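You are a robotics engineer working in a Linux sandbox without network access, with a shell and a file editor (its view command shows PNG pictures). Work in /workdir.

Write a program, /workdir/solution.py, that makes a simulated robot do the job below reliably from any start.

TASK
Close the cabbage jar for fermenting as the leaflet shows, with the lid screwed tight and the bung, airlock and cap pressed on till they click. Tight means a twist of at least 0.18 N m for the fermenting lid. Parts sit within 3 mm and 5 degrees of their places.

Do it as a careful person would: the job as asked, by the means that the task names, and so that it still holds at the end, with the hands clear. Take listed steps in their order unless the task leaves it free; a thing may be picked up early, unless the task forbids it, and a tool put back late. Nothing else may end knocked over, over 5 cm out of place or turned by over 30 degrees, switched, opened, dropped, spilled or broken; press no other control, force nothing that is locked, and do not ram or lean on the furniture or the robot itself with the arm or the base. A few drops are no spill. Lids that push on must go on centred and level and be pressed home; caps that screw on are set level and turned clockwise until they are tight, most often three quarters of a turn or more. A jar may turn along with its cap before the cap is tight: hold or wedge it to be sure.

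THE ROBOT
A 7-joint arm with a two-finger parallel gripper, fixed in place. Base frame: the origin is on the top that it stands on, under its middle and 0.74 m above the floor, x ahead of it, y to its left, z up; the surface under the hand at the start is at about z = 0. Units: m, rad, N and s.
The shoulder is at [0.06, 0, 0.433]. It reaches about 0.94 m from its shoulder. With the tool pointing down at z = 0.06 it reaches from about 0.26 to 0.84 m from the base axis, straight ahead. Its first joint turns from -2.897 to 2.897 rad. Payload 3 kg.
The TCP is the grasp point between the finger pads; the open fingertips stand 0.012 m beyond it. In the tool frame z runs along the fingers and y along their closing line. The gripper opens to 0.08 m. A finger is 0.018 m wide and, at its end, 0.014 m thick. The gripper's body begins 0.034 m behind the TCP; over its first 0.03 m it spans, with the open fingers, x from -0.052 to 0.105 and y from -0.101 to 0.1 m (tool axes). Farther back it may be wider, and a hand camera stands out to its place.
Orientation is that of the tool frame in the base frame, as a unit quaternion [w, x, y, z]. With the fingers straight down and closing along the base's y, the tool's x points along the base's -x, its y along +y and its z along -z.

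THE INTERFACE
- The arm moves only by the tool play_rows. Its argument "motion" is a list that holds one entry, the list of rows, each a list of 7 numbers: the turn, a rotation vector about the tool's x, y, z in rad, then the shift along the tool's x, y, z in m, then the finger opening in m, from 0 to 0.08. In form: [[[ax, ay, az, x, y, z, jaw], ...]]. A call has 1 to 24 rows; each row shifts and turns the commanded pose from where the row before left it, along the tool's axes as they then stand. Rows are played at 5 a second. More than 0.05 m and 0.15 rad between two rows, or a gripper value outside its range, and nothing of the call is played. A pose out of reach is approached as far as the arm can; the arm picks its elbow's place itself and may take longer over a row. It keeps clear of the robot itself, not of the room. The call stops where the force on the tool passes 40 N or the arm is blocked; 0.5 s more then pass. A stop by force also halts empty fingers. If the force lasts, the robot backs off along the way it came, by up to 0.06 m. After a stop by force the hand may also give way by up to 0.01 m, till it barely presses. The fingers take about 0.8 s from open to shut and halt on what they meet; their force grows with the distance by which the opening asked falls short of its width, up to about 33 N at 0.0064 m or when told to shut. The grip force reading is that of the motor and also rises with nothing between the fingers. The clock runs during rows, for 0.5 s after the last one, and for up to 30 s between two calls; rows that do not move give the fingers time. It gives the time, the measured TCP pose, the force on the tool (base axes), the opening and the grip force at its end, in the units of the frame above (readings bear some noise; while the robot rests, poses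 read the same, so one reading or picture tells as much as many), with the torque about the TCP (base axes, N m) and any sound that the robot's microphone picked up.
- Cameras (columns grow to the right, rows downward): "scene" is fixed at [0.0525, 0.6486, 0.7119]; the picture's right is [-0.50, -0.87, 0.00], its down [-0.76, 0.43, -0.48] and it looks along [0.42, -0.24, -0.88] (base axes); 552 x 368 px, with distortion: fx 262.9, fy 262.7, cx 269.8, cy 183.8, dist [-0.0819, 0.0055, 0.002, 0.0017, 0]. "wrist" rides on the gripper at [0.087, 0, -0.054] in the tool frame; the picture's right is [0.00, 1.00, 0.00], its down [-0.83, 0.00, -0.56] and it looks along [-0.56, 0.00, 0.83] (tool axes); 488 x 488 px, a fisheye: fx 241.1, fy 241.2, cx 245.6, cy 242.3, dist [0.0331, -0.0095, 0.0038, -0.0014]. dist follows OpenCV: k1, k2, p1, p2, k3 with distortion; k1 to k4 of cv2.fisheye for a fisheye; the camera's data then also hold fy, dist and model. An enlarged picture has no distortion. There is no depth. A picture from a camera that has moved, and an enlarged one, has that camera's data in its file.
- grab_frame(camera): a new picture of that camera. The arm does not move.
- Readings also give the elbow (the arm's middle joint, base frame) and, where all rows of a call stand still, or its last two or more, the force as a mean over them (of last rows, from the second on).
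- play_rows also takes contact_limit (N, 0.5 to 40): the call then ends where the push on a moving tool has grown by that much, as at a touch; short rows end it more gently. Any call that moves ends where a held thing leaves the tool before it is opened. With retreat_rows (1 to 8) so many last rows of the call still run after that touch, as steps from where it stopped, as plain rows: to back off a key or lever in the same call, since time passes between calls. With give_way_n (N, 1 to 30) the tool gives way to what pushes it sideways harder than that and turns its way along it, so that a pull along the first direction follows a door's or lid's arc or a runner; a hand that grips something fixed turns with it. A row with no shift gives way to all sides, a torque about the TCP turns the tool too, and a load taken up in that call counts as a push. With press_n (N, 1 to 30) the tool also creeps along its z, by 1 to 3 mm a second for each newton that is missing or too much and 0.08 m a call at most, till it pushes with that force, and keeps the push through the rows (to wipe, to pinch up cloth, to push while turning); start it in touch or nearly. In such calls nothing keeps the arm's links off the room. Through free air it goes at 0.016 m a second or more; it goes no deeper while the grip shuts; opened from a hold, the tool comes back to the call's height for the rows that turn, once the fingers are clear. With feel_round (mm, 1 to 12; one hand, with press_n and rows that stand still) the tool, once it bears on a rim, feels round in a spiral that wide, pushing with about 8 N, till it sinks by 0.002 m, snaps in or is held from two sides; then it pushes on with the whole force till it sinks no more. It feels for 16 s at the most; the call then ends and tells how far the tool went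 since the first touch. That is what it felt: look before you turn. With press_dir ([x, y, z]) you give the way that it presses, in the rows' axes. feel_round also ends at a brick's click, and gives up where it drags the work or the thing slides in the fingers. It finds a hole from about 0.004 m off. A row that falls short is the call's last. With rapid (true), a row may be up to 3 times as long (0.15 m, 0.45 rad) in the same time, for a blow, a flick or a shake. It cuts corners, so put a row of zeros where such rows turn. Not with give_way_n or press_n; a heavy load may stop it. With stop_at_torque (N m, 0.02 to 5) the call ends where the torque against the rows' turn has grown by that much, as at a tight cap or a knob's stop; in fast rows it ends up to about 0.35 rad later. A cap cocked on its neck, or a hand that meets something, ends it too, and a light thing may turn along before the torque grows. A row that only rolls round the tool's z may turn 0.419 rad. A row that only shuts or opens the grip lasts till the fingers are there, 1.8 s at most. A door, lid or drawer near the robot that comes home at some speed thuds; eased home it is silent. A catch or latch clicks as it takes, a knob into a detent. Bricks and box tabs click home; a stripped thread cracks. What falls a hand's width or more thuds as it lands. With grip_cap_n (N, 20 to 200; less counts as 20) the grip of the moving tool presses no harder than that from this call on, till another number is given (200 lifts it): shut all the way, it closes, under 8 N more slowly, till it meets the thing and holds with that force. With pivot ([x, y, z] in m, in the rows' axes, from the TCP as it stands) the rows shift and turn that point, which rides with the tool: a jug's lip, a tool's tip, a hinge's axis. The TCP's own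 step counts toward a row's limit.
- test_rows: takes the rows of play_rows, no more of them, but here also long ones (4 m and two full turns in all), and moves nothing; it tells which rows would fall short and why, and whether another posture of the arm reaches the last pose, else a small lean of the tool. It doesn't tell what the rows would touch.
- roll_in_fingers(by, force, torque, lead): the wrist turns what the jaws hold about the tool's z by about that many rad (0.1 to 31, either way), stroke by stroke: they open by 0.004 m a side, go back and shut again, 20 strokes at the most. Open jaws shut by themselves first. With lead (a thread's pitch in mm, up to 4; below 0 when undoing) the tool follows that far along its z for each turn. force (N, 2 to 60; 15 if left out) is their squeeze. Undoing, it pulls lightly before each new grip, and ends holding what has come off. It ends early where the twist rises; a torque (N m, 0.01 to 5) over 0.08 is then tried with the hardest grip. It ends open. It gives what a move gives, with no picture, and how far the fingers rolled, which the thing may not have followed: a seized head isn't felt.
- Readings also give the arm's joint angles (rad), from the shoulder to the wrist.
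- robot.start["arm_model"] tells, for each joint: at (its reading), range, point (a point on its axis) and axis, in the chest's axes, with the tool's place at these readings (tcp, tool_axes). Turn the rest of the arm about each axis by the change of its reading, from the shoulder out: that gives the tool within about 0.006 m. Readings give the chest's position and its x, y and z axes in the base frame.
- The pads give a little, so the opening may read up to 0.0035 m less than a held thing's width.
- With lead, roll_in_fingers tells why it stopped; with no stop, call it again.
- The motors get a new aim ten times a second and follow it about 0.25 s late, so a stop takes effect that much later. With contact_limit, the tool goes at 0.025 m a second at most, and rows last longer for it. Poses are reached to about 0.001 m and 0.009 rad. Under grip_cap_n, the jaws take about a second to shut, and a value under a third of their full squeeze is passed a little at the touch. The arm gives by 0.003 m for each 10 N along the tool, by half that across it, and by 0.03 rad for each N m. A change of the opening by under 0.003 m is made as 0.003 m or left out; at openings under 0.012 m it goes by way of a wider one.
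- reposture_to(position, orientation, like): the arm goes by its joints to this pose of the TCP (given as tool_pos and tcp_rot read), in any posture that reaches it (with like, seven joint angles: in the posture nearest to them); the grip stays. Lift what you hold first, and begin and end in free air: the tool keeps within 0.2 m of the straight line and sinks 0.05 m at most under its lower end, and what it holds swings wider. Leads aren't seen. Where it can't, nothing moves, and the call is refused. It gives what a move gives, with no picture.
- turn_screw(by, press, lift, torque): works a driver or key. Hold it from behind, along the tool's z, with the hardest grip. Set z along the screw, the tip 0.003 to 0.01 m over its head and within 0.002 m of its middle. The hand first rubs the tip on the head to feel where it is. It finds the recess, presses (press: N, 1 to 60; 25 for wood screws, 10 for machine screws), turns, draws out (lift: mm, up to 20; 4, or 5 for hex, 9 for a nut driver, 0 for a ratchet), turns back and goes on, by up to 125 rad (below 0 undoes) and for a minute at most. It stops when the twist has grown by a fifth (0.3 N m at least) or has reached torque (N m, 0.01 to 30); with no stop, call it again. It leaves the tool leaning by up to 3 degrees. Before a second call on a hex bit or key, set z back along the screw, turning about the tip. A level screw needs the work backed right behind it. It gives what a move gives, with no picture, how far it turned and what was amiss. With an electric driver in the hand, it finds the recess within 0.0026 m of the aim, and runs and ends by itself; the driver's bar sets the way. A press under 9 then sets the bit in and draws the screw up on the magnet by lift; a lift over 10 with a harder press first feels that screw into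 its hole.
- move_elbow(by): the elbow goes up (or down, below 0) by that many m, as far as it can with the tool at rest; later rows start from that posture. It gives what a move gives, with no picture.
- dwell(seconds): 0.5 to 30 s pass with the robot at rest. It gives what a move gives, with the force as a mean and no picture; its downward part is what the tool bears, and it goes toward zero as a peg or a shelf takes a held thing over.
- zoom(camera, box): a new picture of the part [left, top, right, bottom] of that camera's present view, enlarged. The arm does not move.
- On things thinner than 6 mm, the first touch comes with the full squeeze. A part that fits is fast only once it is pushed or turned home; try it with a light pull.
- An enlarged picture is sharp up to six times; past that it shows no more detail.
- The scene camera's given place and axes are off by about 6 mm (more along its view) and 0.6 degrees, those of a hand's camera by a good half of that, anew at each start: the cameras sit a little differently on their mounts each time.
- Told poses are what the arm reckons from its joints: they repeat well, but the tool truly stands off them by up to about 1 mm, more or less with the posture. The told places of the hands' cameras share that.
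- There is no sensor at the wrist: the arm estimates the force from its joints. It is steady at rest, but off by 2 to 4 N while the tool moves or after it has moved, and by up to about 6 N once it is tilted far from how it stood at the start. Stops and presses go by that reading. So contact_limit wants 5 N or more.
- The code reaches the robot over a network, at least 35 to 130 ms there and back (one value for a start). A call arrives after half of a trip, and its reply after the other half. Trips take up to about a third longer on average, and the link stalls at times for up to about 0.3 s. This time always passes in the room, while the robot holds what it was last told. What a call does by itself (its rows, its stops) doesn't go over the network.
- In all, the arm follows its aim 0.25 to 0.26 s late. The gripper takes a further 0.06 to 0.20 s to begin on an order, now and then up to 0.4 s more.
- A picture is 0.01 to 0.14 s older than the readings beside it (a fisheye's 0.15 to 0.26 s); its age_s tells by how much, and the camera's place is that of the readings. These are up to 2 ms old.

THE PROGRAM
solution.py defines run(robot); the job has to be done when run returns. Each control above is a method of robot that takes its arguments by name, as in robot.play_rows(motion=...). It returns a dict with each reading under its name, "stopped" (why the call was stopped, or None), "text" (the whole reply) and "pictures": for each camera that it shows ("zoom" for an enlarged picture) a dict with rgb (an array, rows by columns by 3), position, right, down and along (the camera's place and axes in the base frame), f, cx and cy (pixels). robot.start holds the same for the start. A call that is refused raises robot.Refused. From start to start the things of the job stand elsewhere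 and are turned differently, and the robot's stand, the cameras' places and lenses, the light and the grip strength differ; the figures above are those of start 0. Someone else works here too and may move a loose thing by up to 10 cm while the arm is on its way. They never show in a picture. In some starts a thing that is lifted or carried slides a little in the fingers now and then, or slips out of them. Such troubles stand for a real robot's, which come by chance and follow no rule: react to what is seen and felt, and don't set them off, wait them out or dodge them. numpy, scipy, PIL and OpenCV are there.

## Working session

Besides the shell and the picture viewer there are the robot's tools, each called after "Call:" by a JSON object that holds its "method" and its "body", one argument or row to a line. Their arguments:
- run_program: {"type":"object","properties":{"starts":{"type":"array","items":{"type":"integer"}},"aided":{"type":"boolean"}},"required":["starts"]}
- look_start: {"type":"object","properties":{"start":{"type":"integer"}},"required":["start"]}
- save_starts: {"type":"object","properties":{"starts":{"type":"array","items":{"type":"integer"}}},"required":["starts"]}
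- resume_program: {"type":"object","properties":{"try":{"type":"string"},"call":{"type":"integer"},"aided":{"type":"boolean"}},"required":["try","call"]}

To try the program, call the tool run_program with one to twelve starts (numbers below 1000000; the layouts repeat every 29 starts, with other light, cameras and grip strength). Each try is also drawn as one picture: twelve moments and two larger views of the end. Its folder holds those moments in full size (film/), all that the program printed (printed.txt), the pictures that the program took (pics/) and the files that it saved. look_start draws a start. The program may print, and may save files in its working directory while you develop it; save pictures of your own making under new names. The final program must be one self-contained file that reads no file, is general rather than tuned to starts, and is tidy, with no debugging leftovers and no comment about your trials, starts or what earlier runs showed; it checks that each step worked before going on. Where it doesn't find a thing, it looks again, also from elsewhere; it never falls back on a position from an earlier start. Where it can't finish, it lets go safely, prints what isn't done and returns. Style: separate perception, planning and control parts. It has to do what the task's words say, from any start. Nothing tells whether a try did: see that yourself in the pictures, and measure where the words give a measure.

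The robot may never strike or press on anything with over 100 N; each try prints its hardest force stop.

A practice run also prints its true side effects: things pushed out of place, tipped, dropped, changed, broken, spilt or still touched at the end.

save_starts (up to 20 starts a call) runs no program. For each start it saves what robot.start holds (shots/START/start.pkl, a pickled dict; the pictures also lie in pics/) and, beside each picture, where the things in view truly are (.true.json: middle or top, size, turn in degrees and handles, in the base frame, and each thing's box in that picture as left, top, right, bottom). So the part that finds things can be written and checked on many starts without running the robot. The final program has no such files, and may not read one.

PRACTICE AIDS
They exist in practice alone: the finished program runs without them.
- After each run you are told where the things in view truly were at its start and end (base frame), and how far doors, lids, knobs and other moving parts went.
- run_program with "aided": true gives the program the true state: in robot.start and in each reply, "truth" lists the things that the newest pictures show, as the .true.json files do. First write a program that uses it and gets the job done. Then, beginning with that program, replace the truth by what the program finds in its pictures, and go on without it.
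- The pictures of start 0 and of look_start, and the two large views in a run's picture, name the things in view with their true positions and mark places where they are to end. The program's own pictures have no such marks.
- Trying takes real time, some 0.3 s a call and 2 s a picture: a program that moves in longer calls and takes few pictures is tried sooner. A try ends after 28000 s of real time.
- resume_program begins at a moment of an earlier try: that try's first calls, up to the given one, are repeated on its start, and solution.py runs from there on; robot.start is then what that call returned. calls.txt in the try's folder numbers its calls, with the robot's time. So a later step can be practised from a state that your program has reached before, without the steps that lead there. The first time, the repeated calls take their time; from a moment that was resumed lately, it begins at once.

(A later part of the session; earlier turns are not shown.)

```bash
cd /workdir && cat src/00_head.py src/10_things.py
```

```text
"""Close the cabbage jar for fermenting, in the order of the leaflet.

Sections: shared geometry, perception, planning, control, and the job itself.
Lengths are in metres unless they pass through mm(); poses are in the base frame.
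"""
import copy
import functools
import itertools
import re
from dataclasses import dataclass, replace

import cv2
import numpy as np
from scipy import ndimage
from scipy.optimize import least_squares
from scipy.spatial.transform import Rotation

# ======================================================================================
# Shared geometry
# ======================================================================================

X, Y, Z = np.eye(3)


class Trouble(Exception):
    """A step did not work out; the message says what was seen or felt."""


def mm(*values):
    return np.squeeze(np.array(values, float)) / 1000.0


def norm(v):
    return np.linalg.norm(v, axis=-1)


def unit(v):
    return v / np.maximum(norm(v), 1e-12)[..., None]


def flat(v):
    return np.asarray(v, float) * (1, 1, 0)


def heading(angle):
    return np.stack([np.cos(angle), np.sin(angle), np.zeros_like(angle, float)], -1)


def bearing(v):
    return np.arctan2(v[..., 1], v[..., 0])


def wrap(angle):
    return (angle + np.pi) % (2 * np.pi) - np.pi


def turn(vector):
    return Rotation.from_rotvec(vector).as_matrix()


def turn_vector(matrix):
    return Rotation.from_matrix(matrix).as_rotvec()


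def turn_between(a, b):
    """The shortest turn that takes the unit vector a to the unit vector b."""
    axis = np.cross(a, b)
    if norm(axis) < 1e-9:
        axis = np.cross(a, X if abs(a[0]) < 0.9 else Y)
    return turn(unit(axis) * np.arccos(np.clip(a @ b, -1, 1)))


def hand_down(yaw, tilt=0.0):
    """Tool axes with the camera side towards yaw; a positive tilt lifts the camera."""
    x = heading(yaw)
    return np.stack([x, np.cross(-Z, x), -Z], 1) @ turn(Y * tilt)


class Pose:
    """A place and a set of axes (the columns of R)."""

    def __init__(self, p=(0, 0, 0), R=None):
        self.p = np.array(p, float)
        self.R = np.eye(3) if R is None else np.array(R, float)

    def __matmul__(self, other):
        if isinstance(other, Pose):
            return Pose(self.p + self.R @ other.p, self.R @ other.R)
        return np.asarray(other) @ self.R.T + self.p

    def __add__(self, shift):
        return Pose(self.p + shift, self.R)

    @property
    def axis(self):
        return self.R[:, 2]

    @property
    def lean(self):
        return np.arccos(np.clip(self.R[2, 2], -1, 1))

    def inverse(self):
        return Pose(-self.p @ self.R, self.R.T)

    def local(self, points):
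        return (points - self.p) @ self.R

    def at_height(self, z):
        return Pose((self.p[0], self.p[1], z), self.R)

    def turned(self, vector, about=None):
        """This pose after a turn (base axes) about a point, by default its own place."""
        about = self.p if about is None else about
        return Pose(about + turn(vector) @ (self.p - about), turn(vector) @ self.R)

    def towards(self, other, share):
        return Pose(self.p + share * (other.p - self.p),
                    self.R @ turn(share * turn_vector(self.R.T @ other.R)))

    def gap(self, other):
        return norm(other.p - self.p), norm(turn_vector(self.R.T @ other.R))


class Box:
    def __init__(self, low, high, pose=None):
        low, high = np.array(low, float), np.array(high, float)
        self.half = (high - low) / 2
        self.pose = (pose or Pose()) @ Pose((high + low) / 2)

    def moved(self, pose):
        return Box(-self.half, self.half, pose @ self.pose)

    def distance(self, points):
        excess = abs(self.pose.local(points)) - self.half
        return norm(np.maximum(excess, 0)) + np.minimum(excess.max(-1), 0)

    def hides(self, points, eye):
        """Whether the way from each point to the eye passes through this solid's box."""
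        start = self.pose.local(points)
        way = self.pose.local(eye) - start + 1e-12
        a, b = (-self.half - start) / way, (self.half - start) / way
        return np.maximum(np.minimum(a, b).max(-1), 0) < np.minimum(np.maximum(a, b).min(-1), 1)

    def skin(self, spacing):
        """Points all over the surface."""
        ticks = [np.linspace(-h, h, int(np.ceil(2 * h / spacing)) + 1) for h in self.half]
        points = np.stack(np.meshgrid(*ticks), -1).reshape(-1, 3)
        return self.pose @ points[(abs(points) >= self.half - 1e-9).any(1)]


class Tube(Box):
    """A cylinder along z, solid or with a bore."""

    def __init__(self, bottom, top, radius, bore=0.0, pose=None):
        super().__init__((-radius, -radius, bottom), (radius, radius, top), pose)
        self.radius, self.bore = radius, bore

    def moved(self, pose):
        return Tube(-self.half[2], self.half[2], self.radius, self.bore, pose @ self.pose)

    def distance(self, points):
        local = self.pose.local(points)
        r = norm(local[..., :2])
        across = np.maximum(r - self.radius, self.bore - r if self.bore else -np.inf)
        along = abs(local[..., 2]) - self.half[2]
        return (np.hypot(np.maximum(across, 0), np.maximum(along, 0))
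                + np.minimum(np.maximum(across, along), 0))

    def skin(self, spacing):
        count = max(6, int(np.ceil(2 * np.pi * self.radius / spacing)))
        ring = np.concatenate([radius * heading(np.arange(count) * 2 * np.pi / count)
                               for radius in {self.radius, self.bore} - {0}])
        heights = np.linspace(-1, 1, int(np.ceil(2 * self.half[2] / spacing)) + 1) * self.half[2]
        return self.pose @ np.concatenate([ring + z * Z for z in heights])


def distance(solids, points):
    nearest = np.full(np.shape(points)[:-1], np.inf)
    for solid in solids:
        nearest = np.minimum(nearest, solid.distance(points))
    return nearest


def circle(radius, z, centre=(0, 0)):
    """Points and tangents of a level circle, given in mm."""
    angles = np.linspace(0, 2 * np.pi, int(np.clip(2.5 * radius, 24, 72)), endpoint=False)
    return mm(*centre, z) + mm(radius) * heading(angles), heading(angles + np.pi / 2)


def segment(start, end, count):
    """Points and tangents along a straight edge, given in mm; its very ends are left out."""
    start, end = mm(start, end)
    points = start + np.linspace(0.08, 0.92, count)[:, None] * (end - start)
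    return points, np.tile(unit(end - start), (count, 1))


def polygon(*corners, count):
    return [segment(a, b, count) for a, b in zip(corners, corners[1:] + corners[:1])]


def rectangle(half_x, half_y, z, x=0.0, count=16):
    return polygon(*[(x + i * half_x, j * half_y, z)
                     for i, j in ((1, 1), (-1, 1), (-1, -1), (1, -1))], count=count)


@dataclass(eq=False)
class Shape:
    """A rigid thing: its solids, the lines that show on it, and its colour.

    The colour is a range for log(R/G), log(B/G) and log(G), each less the table top's value.
    """
    solids: list
    lines: list
    colour: tuple = None

    def at(self, pose):
        return [solid.moved(pose) for solid in self.solids]

    @property
    def size(self):
        return max(norm(points).max() for points, _ in self.lines)


def turned_shape(sections, rims, colour):
    """A round thing from sections (bottom, top, radius, bore) and rims (radius, z), in mm."""
    return Shape([Tube(*mm(*section)) for section in sections],
                 [circle(*rim) for rim in rims], colour)


WOOD = ((-0.10, 0.10), (-0.20, 0.16), (-1.0, 0.7))
KRAUT = ((-0.42, -0.15), (-0.15, 0.22), (-0.4, 0.8))
SHADOW = ((-0.3, 0.5), (-0.4, 0.6), (-4.0, -0.85))

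HOLDER = Shape(
    [Box(mm(-70, -70, 0), mm(70, 70, 30))],
    rectangle(70.2, 70.2, 30.3)
    + [circle(5.4, 31.5, centre) for centre in itertools.product((-59.4, 59.4), repeat=2)],
    ((-0.12, 0.35), (0.05, 0.5), (-2.2, -0.45)))
GLASS = Shape([Box(mm(-47, -47, 10), mm(47, 47, 118)), Tube(*mm(118, 148, 43, 36.5))], [])
NECK = turned_shape([(140, 148, 39.6, 36.7)], [(39.6, 148), (36.7, 148)], None)
BLOCK = Shape(
    [Box(mm(-65, -30, 0), mm(65, 30, 22))],
    rectangle(65, 30, 22) + rectangle(7.5, 7.5, 22, -35, 5) + rectangle(5, 5, 22, 35, 5))
LEAFLET = Shape(
    [Box(mm(-210, 0, 0), mm(210, 2, 282), Pose(R=turn(Z * side)) @ Pose(mm(0, -96.5, 0), turn(-X * 0.349)))
     for side in (0, np.pi)],
    polygon((-210, -96.5, 0), (210, -96.5, 0), (210, 0, 265), (-210, 0, 265), count=24),
    ((-0.30, -0.10), (0.18, 0.48), (-0.9, 0.7)))
WALL = Shape([Box((0, -2, 0), (0.5, 2, 2))], [])


@dataclass(eq=False)
class Part:
    """A part of the kit. Its frame sits in the middle of its foot, z along its axis."""
    name: str
    shape: Shape
    seat: float            # height of its foot in the closed jar
    mouth: float           # height of its foot where it first meets what it goes on
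    grip: float            # how far above its foot the TCP takes it
    floor: float           # the fingertips stay higher above its foot than this
    width: float           # what the fingers close on
    squeeze: float         # opening asked for while it is held
    offset: float = 0.0    # from its axis to the place where it is gripped
    play: float = 0.003    # before it is made fast, it may stand this high above its seat
    slack: float = 0.002   # and this far off its axis
    drop: float = 0.0      # it is let go this far above its seat
    ease: float = 0.012    # and the fingers then open by this much
    base: "Part" = None    # the part that it is centred on, if that is not the jar itself
    slant: float = 0.0     # the hand's best tilt while it puts the part on
    twist: tuple = (0.0,)  # how far clockwise the hand should be free to turn it there, best first
    rests: tuple = ((0.0, 0.2),)  # leans at which it rests on the table, best first, each with
    #                               how far from that lean it may be let go

    @property
    def radius(self):
        return max(solid.radius for solid in self.shape.solids)

    @property
    def height(self):
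        return max(solid.pose.p[2] + solid.half[2] for solid in self.shape.solids)

    def middle(self, pose):
        return pose @ (Z * self.height / 2)

    def foot_height(self, lean):
        """How high its foot is when it touches the table at this lean."""
        return np.max([solid.radius * np.sin(lean) - (solid.pose.p[2] + end * solid.half[2]) * np.cos(lean)
                       for solid in self.shape.solids for end in (-1, 1)], 0)

    def resting(self, place, lean, yaw=0.0):
        """Its pose on the table with its middle over a place, leaning towards yaw."""
        axes = turn(Z * yaw) @ turn(Y * lean)
        return Pose(flat(place - axes[:, 2] * self.height / 2) + Z * self.foot_height(lean), axes)


ON_SIDE, ON_HEAD = np.pi / 2, np.pi

DISC = Part("follower disc", turned_shape(
    [(0, 4, 34), (4, 47, 6), (47, 49, 4)], [(34, 0), (34, 4), (4, 49)],
    ((-0.29, -0.13), (0.24, 0.48), (-0.3, 0.9))),
    *mm(95, 148, 41, 12, 12, 0), slack=0.0015, ease=0.009, rests=((0.0, 1.0), (2.149, 0.3)))
WEIGHT = Part("weight", turned_shape(
    [(0, 20, 32, 7), (20, 40, 14, 7)], [(32, 0), (32, 20), (14, 40), (7, 40)],
    ((-0.72, -0.28), (0.46, 0.80), (-1.3, 0.3))),
    *mm(99, 148, 42, 22, 28, 0), slack=0.0015, drop=0.001, ease=0.004,
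    rests=((0.0, 0.5), (ON_SIDE, 0.2), (2.304, 0.2), (ON_HEAD, 0.2)))
SEAL = Part("rim seal", turned_shape(
    [(0, 11, 43, 34)], [(43, 0), (43, 11), (34, 0), (34, 11), (36.7, 0), (39.8, 0)],
    ((0.25, 1.4), (-0.35, 0.35), (-1.8, 0.3))),
    *mm(140, 148, 16, 3, 9, 0, 38.5), rests=((0.0, 1.44), (ON_HEAD, 0.2)))
LID = Part("lid", turned_shape(
    [(0, 24.1, 47.5), (24.1, 40.8, 21.8, 7.9), (40.8, 42, 21, 9.3)],
    [(47.5, 0), (47.5, 24.1), (7.9, 40.8)],
    ((-1.0, -0.42), (-0.05, 0.40), (-1.5, 0.3))),
    *mm(130, 151, 40.5, 27, 44, 0), play=0.0105, twist=tuple(np.radians((300, 210, 150, 90, 60))))
BUNG = Part("bung", turned_shape(
    [(0, 9.2, 7.4), (9.2, 20, 12.5, 4.7), (20, 21.2, 12.5, 6)],
    [(7, 0), (12.5, 9.2), (12.5, 21.2), (4.7, 20)],
    ((-0.45, 0.02), (0.08, 0.75), (-4.0, -0.7))),
    *mm(162.6, 172, 25, 12, 25, 21.5), base=LID, twist=(-1.8, -0.9),
    rests=((0.0, 0.3), (1.065, 0.25), (ON_SIDE, 0.3), (ON_HEAD, 0.2)))
AIRLOCK = Part("airlock", turned_shape(
    [(0, 17, 4.25), (17, 20, 8), (20, 23, 11), (23, 26, 14), (26, 79, 17)],
    [(3.3, 0), (8, 17), (17, 26), (17.1, 51), (17.1, 52.1), (17, 79), (14.8, 79)],
    ((-0.48, -0.22), (0.30, 0.62), (-0.35, 0.9))),
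    *mm(167, 184, 59, 30, 34, 28), base=BUNG, slant=-0.8, rests=((ON_SIDE, 0.2),))
BELL = Part("bell", turned_shape(
    [(0, 30.7, 11.5)], [(10.3, 0), (11.5, 0), (11.5, 28.4), (11.1, 30.7)],
    ((-0.08, 0.4), (-3.5, -0.25), (-1.5, 0.8))),
    *mm(202, 246, 34, 20, 23, 17), slack=0.003, drop=0.024, base=AIRLOCK,
    rests=((0.0, 0.35), (ON_SIDE, 0.5), (ON_HEAD, 0.2)))
CAP = Part("cap", turned_shape(
    [(0, 14.7, 20)], [(18.5, 0), (20, 0), (20, 11.5), (19.6, 14.7)],
    ((-1.3, -0.38), (0.74, 1.5), (-1.5, 0.4))),
    *mm(235, 246, 15, 2, 40, 33), base=AIRLOCK, rests=((0.0, 0.8), (ON_SIDE, 0.2), (ON_HEAD, 0.2)))
PARTS = (DISC, WEIGHT, SEAL, LID, BUNG, AIRLOCK, BELL, CAP)

PEDESTAL = [Box(mm(-95, -90, 100), mm(130, 90, 240)), Tube(*mm(100, 480, 75), pose=Pose(mm(60, 0, 0)))]
STAND = PEDESTAL + [Box(mm(-195, -125, 75), mm(143, 220, 100)), Tube(*mm(100, 900, 30), pose=Pose(mm(-150, 170, 0)))]
CAMERA = Pose(mm(86.6, 0, -53.9), turn(-Y * 0.5972) @ turn(Z * np.pi / 2))
OPEN_PADS = Shape(
    [Box(mm(-8.2, y, -5.9), mm(9.3, y + 9.2, 9)) for y in (40, -49.2)],
    [segment(np.multiply(a, (1, side, 1)), np.multiply(b, (1, side, 1)), 8) for side in (1, -1)
     for a, b in (((9.3, 42, 9), (9.3, 47.5, 9)), ((9.3, 49.2, 8), (9.3, 49.2, -5)),
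                  ((9.3, 42, -5.9), (9.3, 47.5, -5.9)), ((-8.2, 41.5, -5.9), (-8.2, 47.5, -5.9)),
                  ((7, 48, -5.9), (-8, 48, -5.9)))],
    ((-0.5, 0.3), (-0.4, 0.7), (-4.0, -0.6)))
HAND_BODY = [Box(mm(-32, -101, -100), mm(32, 101, -34)),
             Box(mm(-52, -22, -100), mm(-20, 22, -45)),
             Box(mm(30, -12, -112), mm(80, 12, -66)),
             Box(mm(68, -22, -92), mm(116, 22, -40)),
             Box(mm(-24, -92, -142), mm(24, 92, -100)),
             Tube(*mm(-160, -100, 46))]


def fingers(opening):
    """The two fingers, in the tool frame; they widen towards the hand."""
    steps = ((-9, 12, 0, 14, 9), (-18, -9, 2, 22, 10), (-34, -18, 6, 33, 11))
    return [Box(mm(-half, inner, bottom), mm(half, outer, top),
                Pose(side * Y * opening / 2, turn(Z * np.pi * (side < 0))))
            for side in (1, -1) for bottom, top, inner, outer, half in steps]
```

```bash
cd /workdir && cat src/30_kin.py src/31_plan.py
```

```text
# ======================================================================================
# Planning
# ======================================================================================

class Kinematics:
    """Forward and inverse kinematics from the arm model, for many postures at once."""

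    JOINT_MARGIN = 0.06

    def __init__(self, start):
        model = start["arm_model"]
        chest = Pose(start["chest position"], np.transpose(start["chest axes"]))
        self.rest = np.array(model["at"])
        self.low, self.high = np.transpose(model["range"])
        self.points = chest @ np.array(model["point"])
        self.axes = unit(np.array(model["axis"]) @ chest.R.T)
        tool_axes = Rotation.from_matrix(np.transpose(model["tool_axes"])).as_matrix()
        self.tool = chest @ Pose(model["tcp"], tool_axes)
        self.cross = np.array([np.cross(np.eye(3), axis) for axis in self.axes])
        self.foot = flat(self.points[0])

    def chain(self, q):
        """Joint places (n, 7, 3), joint axes (n, 7, 3), TCP places and tool axes."""
        q = np.atleast_2d(q)
        R = np.broadcast_to(np.eye(3), (len(q), 3, 3))
        shift = np.zeros((len(q), 3))
        places, axes = [], []
        for j, K in enumerate(self.cross):
            place = shift + R @ self.points[j]
            places.append(place)
            axes.append(R @ self.axes[j])
            angle = (q[:, j] - self.rest[j])[:, None, None]
            R = R @ (np.eye(3) + np.sin(angle) * K + (1 - np.cos(angle)) * (K @ K))
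            shift = place - R @ self.points[j]
        return np.stack(places, 1), np.stack(axes, 1), shift + R @ self.tool.p, R @ self.tool.R

    def pose(self, q):
        _, _, p, R = self.chain(q)
        return Pose(p[0], R[0])

    def solve(self, p, R, seed, rounds=40):
        """Postures near the seeds that reach the poses (p, R), and which of them do."""
        low, high = self.low + self.JOINT_MARGIN, self.high - self.JOINT_MARGIN
        q = np.clip(np.atleast_2d(seed), low, high)
        p, R = np.broadcast_to(p, (len(q), 3)), np.broadcast_to(R, (len(q), 3, 3))
        reached = np.zeros(len(q), bool)
        for _ in range(rounds):
            todo = np.flatnonzero(~reached)
            if not len(todo):
                break
            places, axes, tcp, tool = self.chain(q[todo])
            error = np.c_[p[todo] - tcp, 0.3 * turn_vector(R[todo] @ tool.transpose(0, 2, 1))]
            reached[todo] = norm(error) < 3e-4
            columns = np.concatenate([np.cross(axes, tcp[:, None] - places), 0.3 * axes], 2)
            for _ in range(2):
                normal = columns.transpose(0, 2, 1) @ columns + 2e-4 * np.eye(6)
                step = (columns @ np.linalg.solve(normal, error[..., None]))[..., 0]
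                stuck = ((q[todo] <= low) & (step < 0)) | ((q[todo] >= high) & (step > 0))
                if not stuck.any():
                    break
                columns = columns * ~stuck[..., None]
            step *= np.minimum(1, 0.4 / np.maximum(abs(step).max(1), 1e-9))[:, None]
            q[todo] = np.clip(q[todo] + step, low, high)
        return q, reached

    def seeds(self, p, R, swivel=0.0):
        """Elbow-up postures from which to solve for the poses; swivel leans the elbow."""
        p, R = np.atleast_2d(p), np.reshape(R, (-1, 3, 3))
        wrist = p - 0.2 * R[:, :, 2] - self.foot
        reach = norm(flat(wrist))
        q = np.zeros((len(p), 7))
        q[:, 0] = bearing(wrist) - swivel
        q[:, 1] = np.interp(reach, (0.2, 0.5, 0.8), (-0.3, 0.4, 1.1))
        q[:, 2] = swivel
        q[:, 3] = np.interp(reach, (0.2, 0.5, 0.8), (2.8, 2.1, 0.8))
        q[:, 5] = np.interp(reach, (0.2, 0.5, 0.8), (0.3, 0.7, 1.2))
        left = self.chain(q)[3].transpose(0, 2, 1) @ R
        roll = np.arctan2(left[:, 1, 0] - left[:, 0, 1], left[:, 0, 0] + left[:, 1, 1])
        middle = (self.low[6] + self.high[6]) / 2
        q[:, 6] = middle + wrap(roll - middle)
        return q

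    @staticmethod
    def facing_forward(path):
        """The same arm shapes with the shoulder turned half round, if it ends facing backwards."""
        if abs(path[-1, 2]) < np.pi / 2:
            return path
        twin = path * (1, -1, 1, 1, 1, 1, 1)
        twin[:, [0, 2]] -= np.pi * np.sign(path[-1, [0, 2]])
        return twin

    def slack(self, q):
        """How far the nearest joint is from its limit."""
        return np.minimum(q - self.low, self.high - q).min(-1)


@dataclass
class Route:
    """A way down to a goal at one orientation: from top, at carrying height, by way of near."""
    goal: Pose
    lead: np.ndarray            # from the goal to near
    opening: float              # of the fingers
    cost: float = 0.0
    twist: float = 0.0          # the hand can turn this far clockwise about the upright at the goal
    direct: bool = True         # a part taken this way can go on the jar without a new grip
    gap: float = 0.0            # between the hand at the goal and the nearest obstacle
    rise: np.ndarray = None     # from near to top
    posture: np.ndarray = None  # the joint angles at top

    @property
    def near(self):
        return self.goal + self.lead

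    @property
    def top(self):
        return self.near + self.rise

    def stations(self):
        """Poses along the way, from the far end of the twist up to the top."""
        return ([self.goal.turned(-Z * angle) for angle in np.linspace(self.twist, 0, 1 + int(2.2 * abs(self.twist)))[:-1]]
                + [self.goal + self.lead * share for share in (0, 0.33, 0.67, 1)]
                + [self.near + self.rise * share for share in (0.15, 0.3, 0.5, 0.75, 1)])


@functools.lru_cache
def hand_points(opening):
    return np.concatenate([solid.skin(0.012) for solid in HAND_BODY]
                          + [solid.skin(0.005) for solid in fingers(opening)])


def load_points(part, hold):
    """Points on a held part, in the tool frame; hold is the tool's pose in the part's frame."""
    return hold.local(np.concatenate([solid.skin(0.008) for solid in part.shape.solids]))


def clearance(points, solids):
    """The least distance from some points to some solids, counted up to 0.05."""
    middle = (points.min(0) + points.max(0)) / 2
    reach = norm(points - middle).max() + 0.05
    return min([0.05] + [solid.distance(points).min() for solid in solids if solid.distance(middle) < reach])


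def slant_of(hold):
    """The tilt of the hand on a part that stands upright; positive with the camera lifted."""
    return np.arctan2(hold.R[2, 0], -hold.R[2, 2])


def fingertip_drop(tilt):
    return 0.012 * np.cos(tilt) + 0.009 * abs(np.sin(tilt))


def hand_drop(tilt):
    """How far below the TCP the lowest point of the tilted hand is."""
    x, _, z = hand_points(0.08).T
    return (np.multiply.outer(np.cos(tilt), z) - np.multiply.outer(np.sin(tilt), x)).max(-1)


YAWS = np.arange(24) * np.pi / 12
TILTS = (0.0, 0.13, -0.13, 0.26, -0.26, 0.39, -0.39, 0.52, -0.52, 0.7, -0.7, 0.85, 1.0)
RELEASE_TILTS = np.arange(-0.7, 1.41, 0.02)
RELEASE_HEIGHTS = np.maximum(hand_drop(RELEASE_TILTS) + 0.003, 0.1 - 0.21 * np.cos(RELEASE_TILTS))  # hand and wrist


@functools.lru_cache
def standing_grips(part):
    """Grips on an upright part: the tool's pose in the part's frame, the opening on the way, and a cost."""
    return [(Pose(R=turn(Z * yaw)) @ Pose((0, offset, height), hand_down(0.0, tilt)),
             part.width + 0.016, 0.8 * abs(tilt))
            for yaw, tilt, offset in itertools.product(YAWS, TILTS, {part.offset, -part.offset})
            for height in [max(part.grip, part.floor + fingertip_drop(tilt) + 0.001)]]


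@functools.lru_cache
def tipped_grips(part, lean):
    """The same for a part that lies or stands on its head; best across its axis, else askew."""
    pose, grips = part.resting(np.zeros(3), lean), []
    skin = pose @ np.concatenate([solid.skin(0.002) for solid in part.shape.solids])
    for yaw, tilt, along, offset in itertools.product(
            YAWS, (-0.52, -0.43, -0.35, -0.18, 0, 0.18, 0.35, 0.6, 0.7, 0.8, 0.9, 1.0),
            (part.grip, 0.67 * part.height, 0.5 * part.height, 0.15 * part.height), {part.offset, -part.offset}):
        skew = abs(np.sin(yaw) * np.sin(lean))
        if skew > 0.1 and (tilt > 0.65 or along == part.grip):
            continue
        tool = Pose(pose @ (Z * along), hand_down(yaw, tilt)) @ Pose(Y * offset)
        lowest = hand_drop(tilt) + 0.0035 + 0.021 * (part is AIRLOCK and skew > 0.9)
        tool = tool.at_height(max(tool.p[2], lowest))
        x, y, z = tool.local(skin).T
        between = y[(abs(x) < 0.01) & (z < 0.013) & (abs(y) < 0.05)]
        on_pads = y[(abs(x) < 0.008) & (abs(z) < 0.007) & (abs(y) < 0.05)]
        if len(on_pads) and 0.9 * part.width < np.ptp(between) < min(0.071, np.ptp(on_pads) / 0.85):
            grips.append((pose.inverse() @ tool @ Pose(Y * (between.min() + between.max()) / 2),
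                          round(min(np.ptp(between) + 0.015, 0.08), 3),
                          0.4 * abs(tilt) + 2.5 * skew ** 2 + 20 * abs(along - 0.65 * part.height)))
    return grips


@dataclass
class Release:
    """How a held part is let go on the table."""
    rank: int       # of the rest that it then takes, among the part's rests
    risk: float     # 0 if it is set right into that rest, 1 if it only just falls into it
    tilt: float     # of the hand
    height: float   # of the TCP


def best_release(part, hold):
    """The release that brings a held part into the best rest that the tilt of the hand allows."""
    up = np.stack([np.sin(RELEASE_TILTS), 0 * RELEASE_TILTS, -np.cos(RELEASE_TILTS)], 1)
    held = hold.inverse()
    leans = np.arccos(np.clip(up @ held.axis, -1, 1))
    touching = part.foot_height(leans) - up @ held.p
    heights = np.maximum(touching, RELEASE_HEIGHTS)
    for rank, (lean, tolerance) in enumerate(part.rests):
        risks = (abs(leans - lean) / tolerance) ** 2 + ((heights - touching) / 0.012) ** 2
        i = (risks + 0.01 * abs(RELEASE_TILTS)).argmin()
        if risks[i] < 1 or rank == len(part.rests) - 1:
            return Release(rank, risks[i], RELEASE_TILTS[i], heights[i])


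def settled(part, pose):
    """The pose that a part comes to rest in when it is let go."""
    lean, _ = min(part.rests, key=lambda rest: abs(pose.lean - rest[0]) / rest[1])
    return part.resting(part.middle(pose), lean, bearing(pose.axis) * (not is_round(lean)))


class Planner:
    """Chooses how the hand gets to things without touching anything else."""

    CARRY_HEIGHT = 0.33
    LEAST_GAP = 0.002
    NEW_GRIP_COST = 2.5

    def __init__(self, kinematics, world):
        self.kinematics, self.world = kinematics, world
        self.jar_routes = {}  # the best route to the jar for each kind of hold
        self.mishaps = []  # goals of routes on which something went wrong

    def routes(self, wishes, avoid, graze=(), load=np.zeros((0, 3))):
        """Yields the routes among wishes that the arm can take, best first.

        Hand and load keep well clear of the solids in avoid; the hand may pass close to graze.
        """
        doubt, passed = self.world.table.doubt_reader(), []
        for route in wishes:
            points = route.goal @ hand_points(route.opening)
            if points[:, 2].min() < self.LEAST_GAP or clearance(points, graze) < self.LEAST_GAP / 2:
                continue
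            route.gap = clearance(points, avoid)
            if route.gap >= self.LEAST_GAP:
                route.cost += 0.016 / (route.gap + 0.003) + 6 * doubt(points).mean()
                route.cost += sum(np.all(np.less(route.goal.gap(goal), (0.04, 0.6))) for goal in self.mishaps)
                passed += self._rises(route, np.r_[hand_points(route.opening), load])
        for route, postures in self._reachable(passed):
            hand = hand_points(route.opening)
            if self._arm_clear(postures) and all(
                    clearance(pose @ np.r_[hand, load], avoid) >= self.LEAST_GAP
                    and clearance(pose @ hand, graze) >= self.LEAST_GAP / 2 for pose in route.stations()):
                yield route

    def _rises(self, route, points):
        """The route with its ways up to carrying height, out or in to where the wrist is at ease."""
        lift = self.CARRY_HEIGHT - (route.near @ points)[:, 2].min()
        if lift <= 0:
            return [replace(route, rise=np.zeros(3))]
        wrist = flat(route.near.p - 0.21 * route.near.axis - self.kinematics.foot)
        shift = np.clip(norm(wrist), 0.345, 0.74) - norm(wrist)
        ways = [(1, 0)] + [(1.8, 0), (2.2, 0.8), (2.2, -0.8)] * bool(shift > 0.03)
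        return [replace(route, cost=route.cost + 0.2 * (stretch - 1),
                        rise=Z * lift + stretch * shift * heading(bearing(wrist) + swing)) for stretch, swing in ways]

    def _reachable(self, routes):
        """The routes that some posture can follow all the way, with those postures, best first."""
        if not routes:
            return []
        swivels = np.repeat((0.0, 0.7, -0.7), len(routes))
        stations = [route.stations() for route in routes] * 3
        places = np.array([[pose.p for pose in poses] for poses in stations])
        axes = np.array([[pose.R for pose in poses] for poses in stations])
        postures = np.zeros((*places.shape[:2], 7))
        alive = np.arange(len(places))
        q = self.kinematics.seeds(places[:, 0], axes[:, 0], swivels)
        for k in range(places.shape[1]):
            solved, reached = self.kinematics.solve(places[alive, k], axes[alive, k], q, 25 if k else 40)
            reached &= (abs(solved - q).max(1) < 0.8) | (k == 0)
            alive, q = alive[reached], solved[reached]
            postures[alive, k] = q
        found = []
        for i in alive:
            route, path = routes[i % len(routes)], self.kinematics.facing_forward(postures[i])
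            slack = self.kinematics.slack(path).min()
            if slack > 0.03:
                cost = route.cost + 0.06 / min(slack, 0.5) + 0.4 * abs(path[:, 2]).max()
                found.append((replace(route, cost=cost, posture=path[-1]), path))
        return sorted(found, key=lambda entry: entry[0].cost)

    def _arm_clear(self, postures):
        """Whether the forearm and wrist keep off the things in the room."""
        joints, axes, _, _ = self.kinematics.chain(postures)
        elbow, wrist, flange = joints[:, 3], joints[:, 4], joints[:, 6]
        solids = [solid for solid in self.world.screens() if solid not in PEDESTAL]
        balls = [(elbow + share * (wrist - elbow), 0.095) for share in (0.25, 0.5, 0.75, 1)]
        balls += [(wrist + 0.085 * axes[:, 5] - back * axes[:, 4], 0.078) for back in (0, 0.1)]
        balls += [(flange - back * axes[:, 6], 0.065) for back in (0.06, 0.12)]
        return all(np.minimum(distance(solids, centres), centres[:, 2]).min() > radius for centres, radius in balls)

    def transit(self, start, end, points):
        """Hops (pose, posture) from one posture to another that keep points of the tool clear."""
        def gap(q):
            return clearance(self.kinematics.pose(q) @ points, self.world.screens())

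        needed = min(0.025, 0.7 * gap(start), 0.7 * gap(end))
        height = max(self.kinematics.pose(q).p[2] for q in (start, end))
        middle = self.kinematics.pose((start + end) / 2).at_height(height)
        outward = unit(flat(middle.p - self.kinematics.foot))
        for lift, shift in ((0, 0), (0.04, 0), (0.04, 0.1), (0.14, 0.05), (0.1, 0.2)):
            via, reached = self.kinematics.solve(middle.p + Z * lift + outward * shift, middle.R, (start + end) / 2)
            legs = [(start, via[0]), (via[0], end)] if lift else [(start, end)]
            if (reached[0] or not lift) and all(gap(q) > needed for leg in legs for q in np.linspace(*leg, 12)[1:]):
                hops = [q for a, b in legs for q in np.linspace(a, b, 2 + int(abs(b - a)[:6].max() / 1.1))[1:]]
                return [(self.kinematics.pose(q), q) for q in hops]
        return None

    def _outlooks(self, wishes):
        """Routes to poses from which to take a picture, given as (pose, cost)."""
        routes = [Route(pose, np.zeros(3), 0.08, cost) for pose, cost in wishes]
        return self.routes(routes, self.world.obstacles() + self.world.jar())

    def over_table(self, azimuth, radius, inward=False):
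        """Outlooks over a stretch of the table, looking away from the robot or back at it."""
        yaw, tilt = (azimuth + 0.5, -0.1) if inward else (azimuth + np.pi, 0.22)
        place = self.kinematics.foot + Z * 0.4
        return self._outlooks([(Pose(place + heading(azimuth) * (radius + shift), hand_down(yaw + swing, tilt)),
                                10 * abs(shift) + abs(swing))
                               for shift in (0, 0.08, -0.06) for swing in (0, -1.0)])

    def over_jar(self, side):
        """Outlooks that see the jar across a corner of its holder; side counts quarter turns."""
        away = flat(self.world.holder.p - self.kinematics.foot)
        corner = bearing(self.world.holder.R[:, 0]) + np.pi / 4
        corner += np.pi / 2 * np.round(wrap(bearing(-away) + 0.1 - corner) / (np.pi / 2))
        place = self.world.holder.p + Z * (self.CARRY_HEIGHT + 0.013)
        return self._outlooks([(Pose(place + unit(away) * shift, hand_down(corner + side * np.pi / 2)), 12 * shift)
                               for shift in np.arange(0, 0.17, 0.02)])

    def to_jar(self, part, hold):
        """Routes that bring a held part to its seat."""
        seat = self.world.seat(part) + Z * part.drop
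        lead = Z * (part.mouth + 0.016 - seat.p[2])
        for twist in part.twist:
            wishes = [Route(seat @ Pose(R=turn(Z * yaw)) @ hold, lead, part.width + part.ease, twist=twist)
                      for yaw in YAWS]
            yield from self.routes(wishes, self.world.obstacles(but=part), self.world.jar(), load_points(part, hold))

    def to_part(self, part, pose, regrips=np.inf):
        """Routes to grip a loose part, best those that let it go straight on the jar.
        Grips that would need more than the given number of new grips are left out."""
        wishes, screens = [], self.world.screens()
        for hold, opening, cost in tipped_grips(part, round(pose.lean, 3)) if pose.lean > 0.3 else standing_grips(part):
            hold_cost = self._hold_cost(part, hold)
            if hold_cost < self.NEW_GRIP_COST * (regrips + 1):
                goal = pose @ hold
                route = Route(goal, -0.055 * goal.axis, opening, cost + hold_cost, direct=hold_cost < self.NEW_GRIP_COST)
                eye = route.near @ CAMERA.p
                route.cost += 1.5 * any(solid.hides(part.middle(pose), eye) for solid in screens)
                wishes.append(route)
        avoid, graze = self.world.obstacles(but=part), part.shape.at(pose)
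        (graze if pose.p[2] > 0.05 else avoid).extend(self.world.jar())
        return self.routes(wishes, avoid, graze)

    def _hold_cost(self, part, hold):
        """How awkward it is to get a part on the jar when it is held this way."""
        off_best = abs(slant_of(hold) - part.slant)
        if abs(hold.R[2, 1]) < 0.05 and off_best < (0.25 if part.slant else 0.45) and hold.p[2] > part.grip - 0.002:
            kind = part, round(slant_of(hold), 2), *(hold.p @ hold.R * (1, 0, 1)).round(3)
            if kind not in self.jar_routes:
                self.jar_routes[kind] = next(self.to_jar(part, hold), None)
            if self.jar_routes[kind]:
                return min(4 * off_best + 0.5 * self.jar_routes[kind].cost, self.NEW_GRIP_COST - 0.5)
        release = best_release(part, hold)
        return self.NEW_GRIP_COST * (1 + release.rank + 0.8 * release.risk)

    def to_fitted(self, part, pose):
        """Routes to take a new grip from above on a part that stands on the jar."""
        lead = Z * max(0.045, part.mouth + 0.016 - part.seat)
        for twist in part.twist:
            wishes = [Route(pose @ hold, lead, part.width + part.ease, 5 * cost, twist)
                      for hold, _, cost in standing_grips(part) if hold.lean > np.pi - 0.45]
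            yield from self.routes(wishes, self.world.obstacles(but=part), self.world.jar())

    def to_table(self, part, hold, opening):
        """Routes that set a held part down on bare wood, as nearly upright as can be,
        at a place where it can then be gripped better."""
        release, others = best_release(part, hold), self.world.obstacles(but=part) + self.world.jar()
        spots = np.array([flat(self.world.holder.p) + reach * heading(yaw)
                          for reach in (0.17, 0.22, 0.27, 0.32) for yaw in YAWS])
        room = np.minimum(self.world.table.room(spots) + 0.03, distance(others, spots + Z * 0.02))
        costs = 8 * abs(norm(spots - self.kinematics.foot) - 0.5) - 20 * np.minimum(room, 0.14)
        for spot in spots[[i for i in np.argsort(costs) if room[i] > part.radius + 0.04][:6]]:
            goals = [Pose(spot + Z * release.height, hand_down(yaw, release.tilt)) for yaw in YAWS]
            goals = [goal + flat(spot - part.middle(goal @ hold.inverse())) for goal in goals]
            wishes, found = [Route(goal, 0.015 * Z - 0.04 * goal.axis, opening) for goal in goals], []
            for route in self.routes(wishes, others, (), load_points(part, hold)):
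                rest = settled(part, route.goal @ hold.inverse())
                if all(route.goal is not other.goal for other, _ in found):
                    found.append((route, next(self.to_part(part, rest, release.rank), None)))
                if is_round(rest.lean):
                    break
            found = [(route.cost + again.cost, route) for route, again in found if again]
            yield from (route for _, route in sorted(found, key=lambda entry: entry[0])[:3])
```

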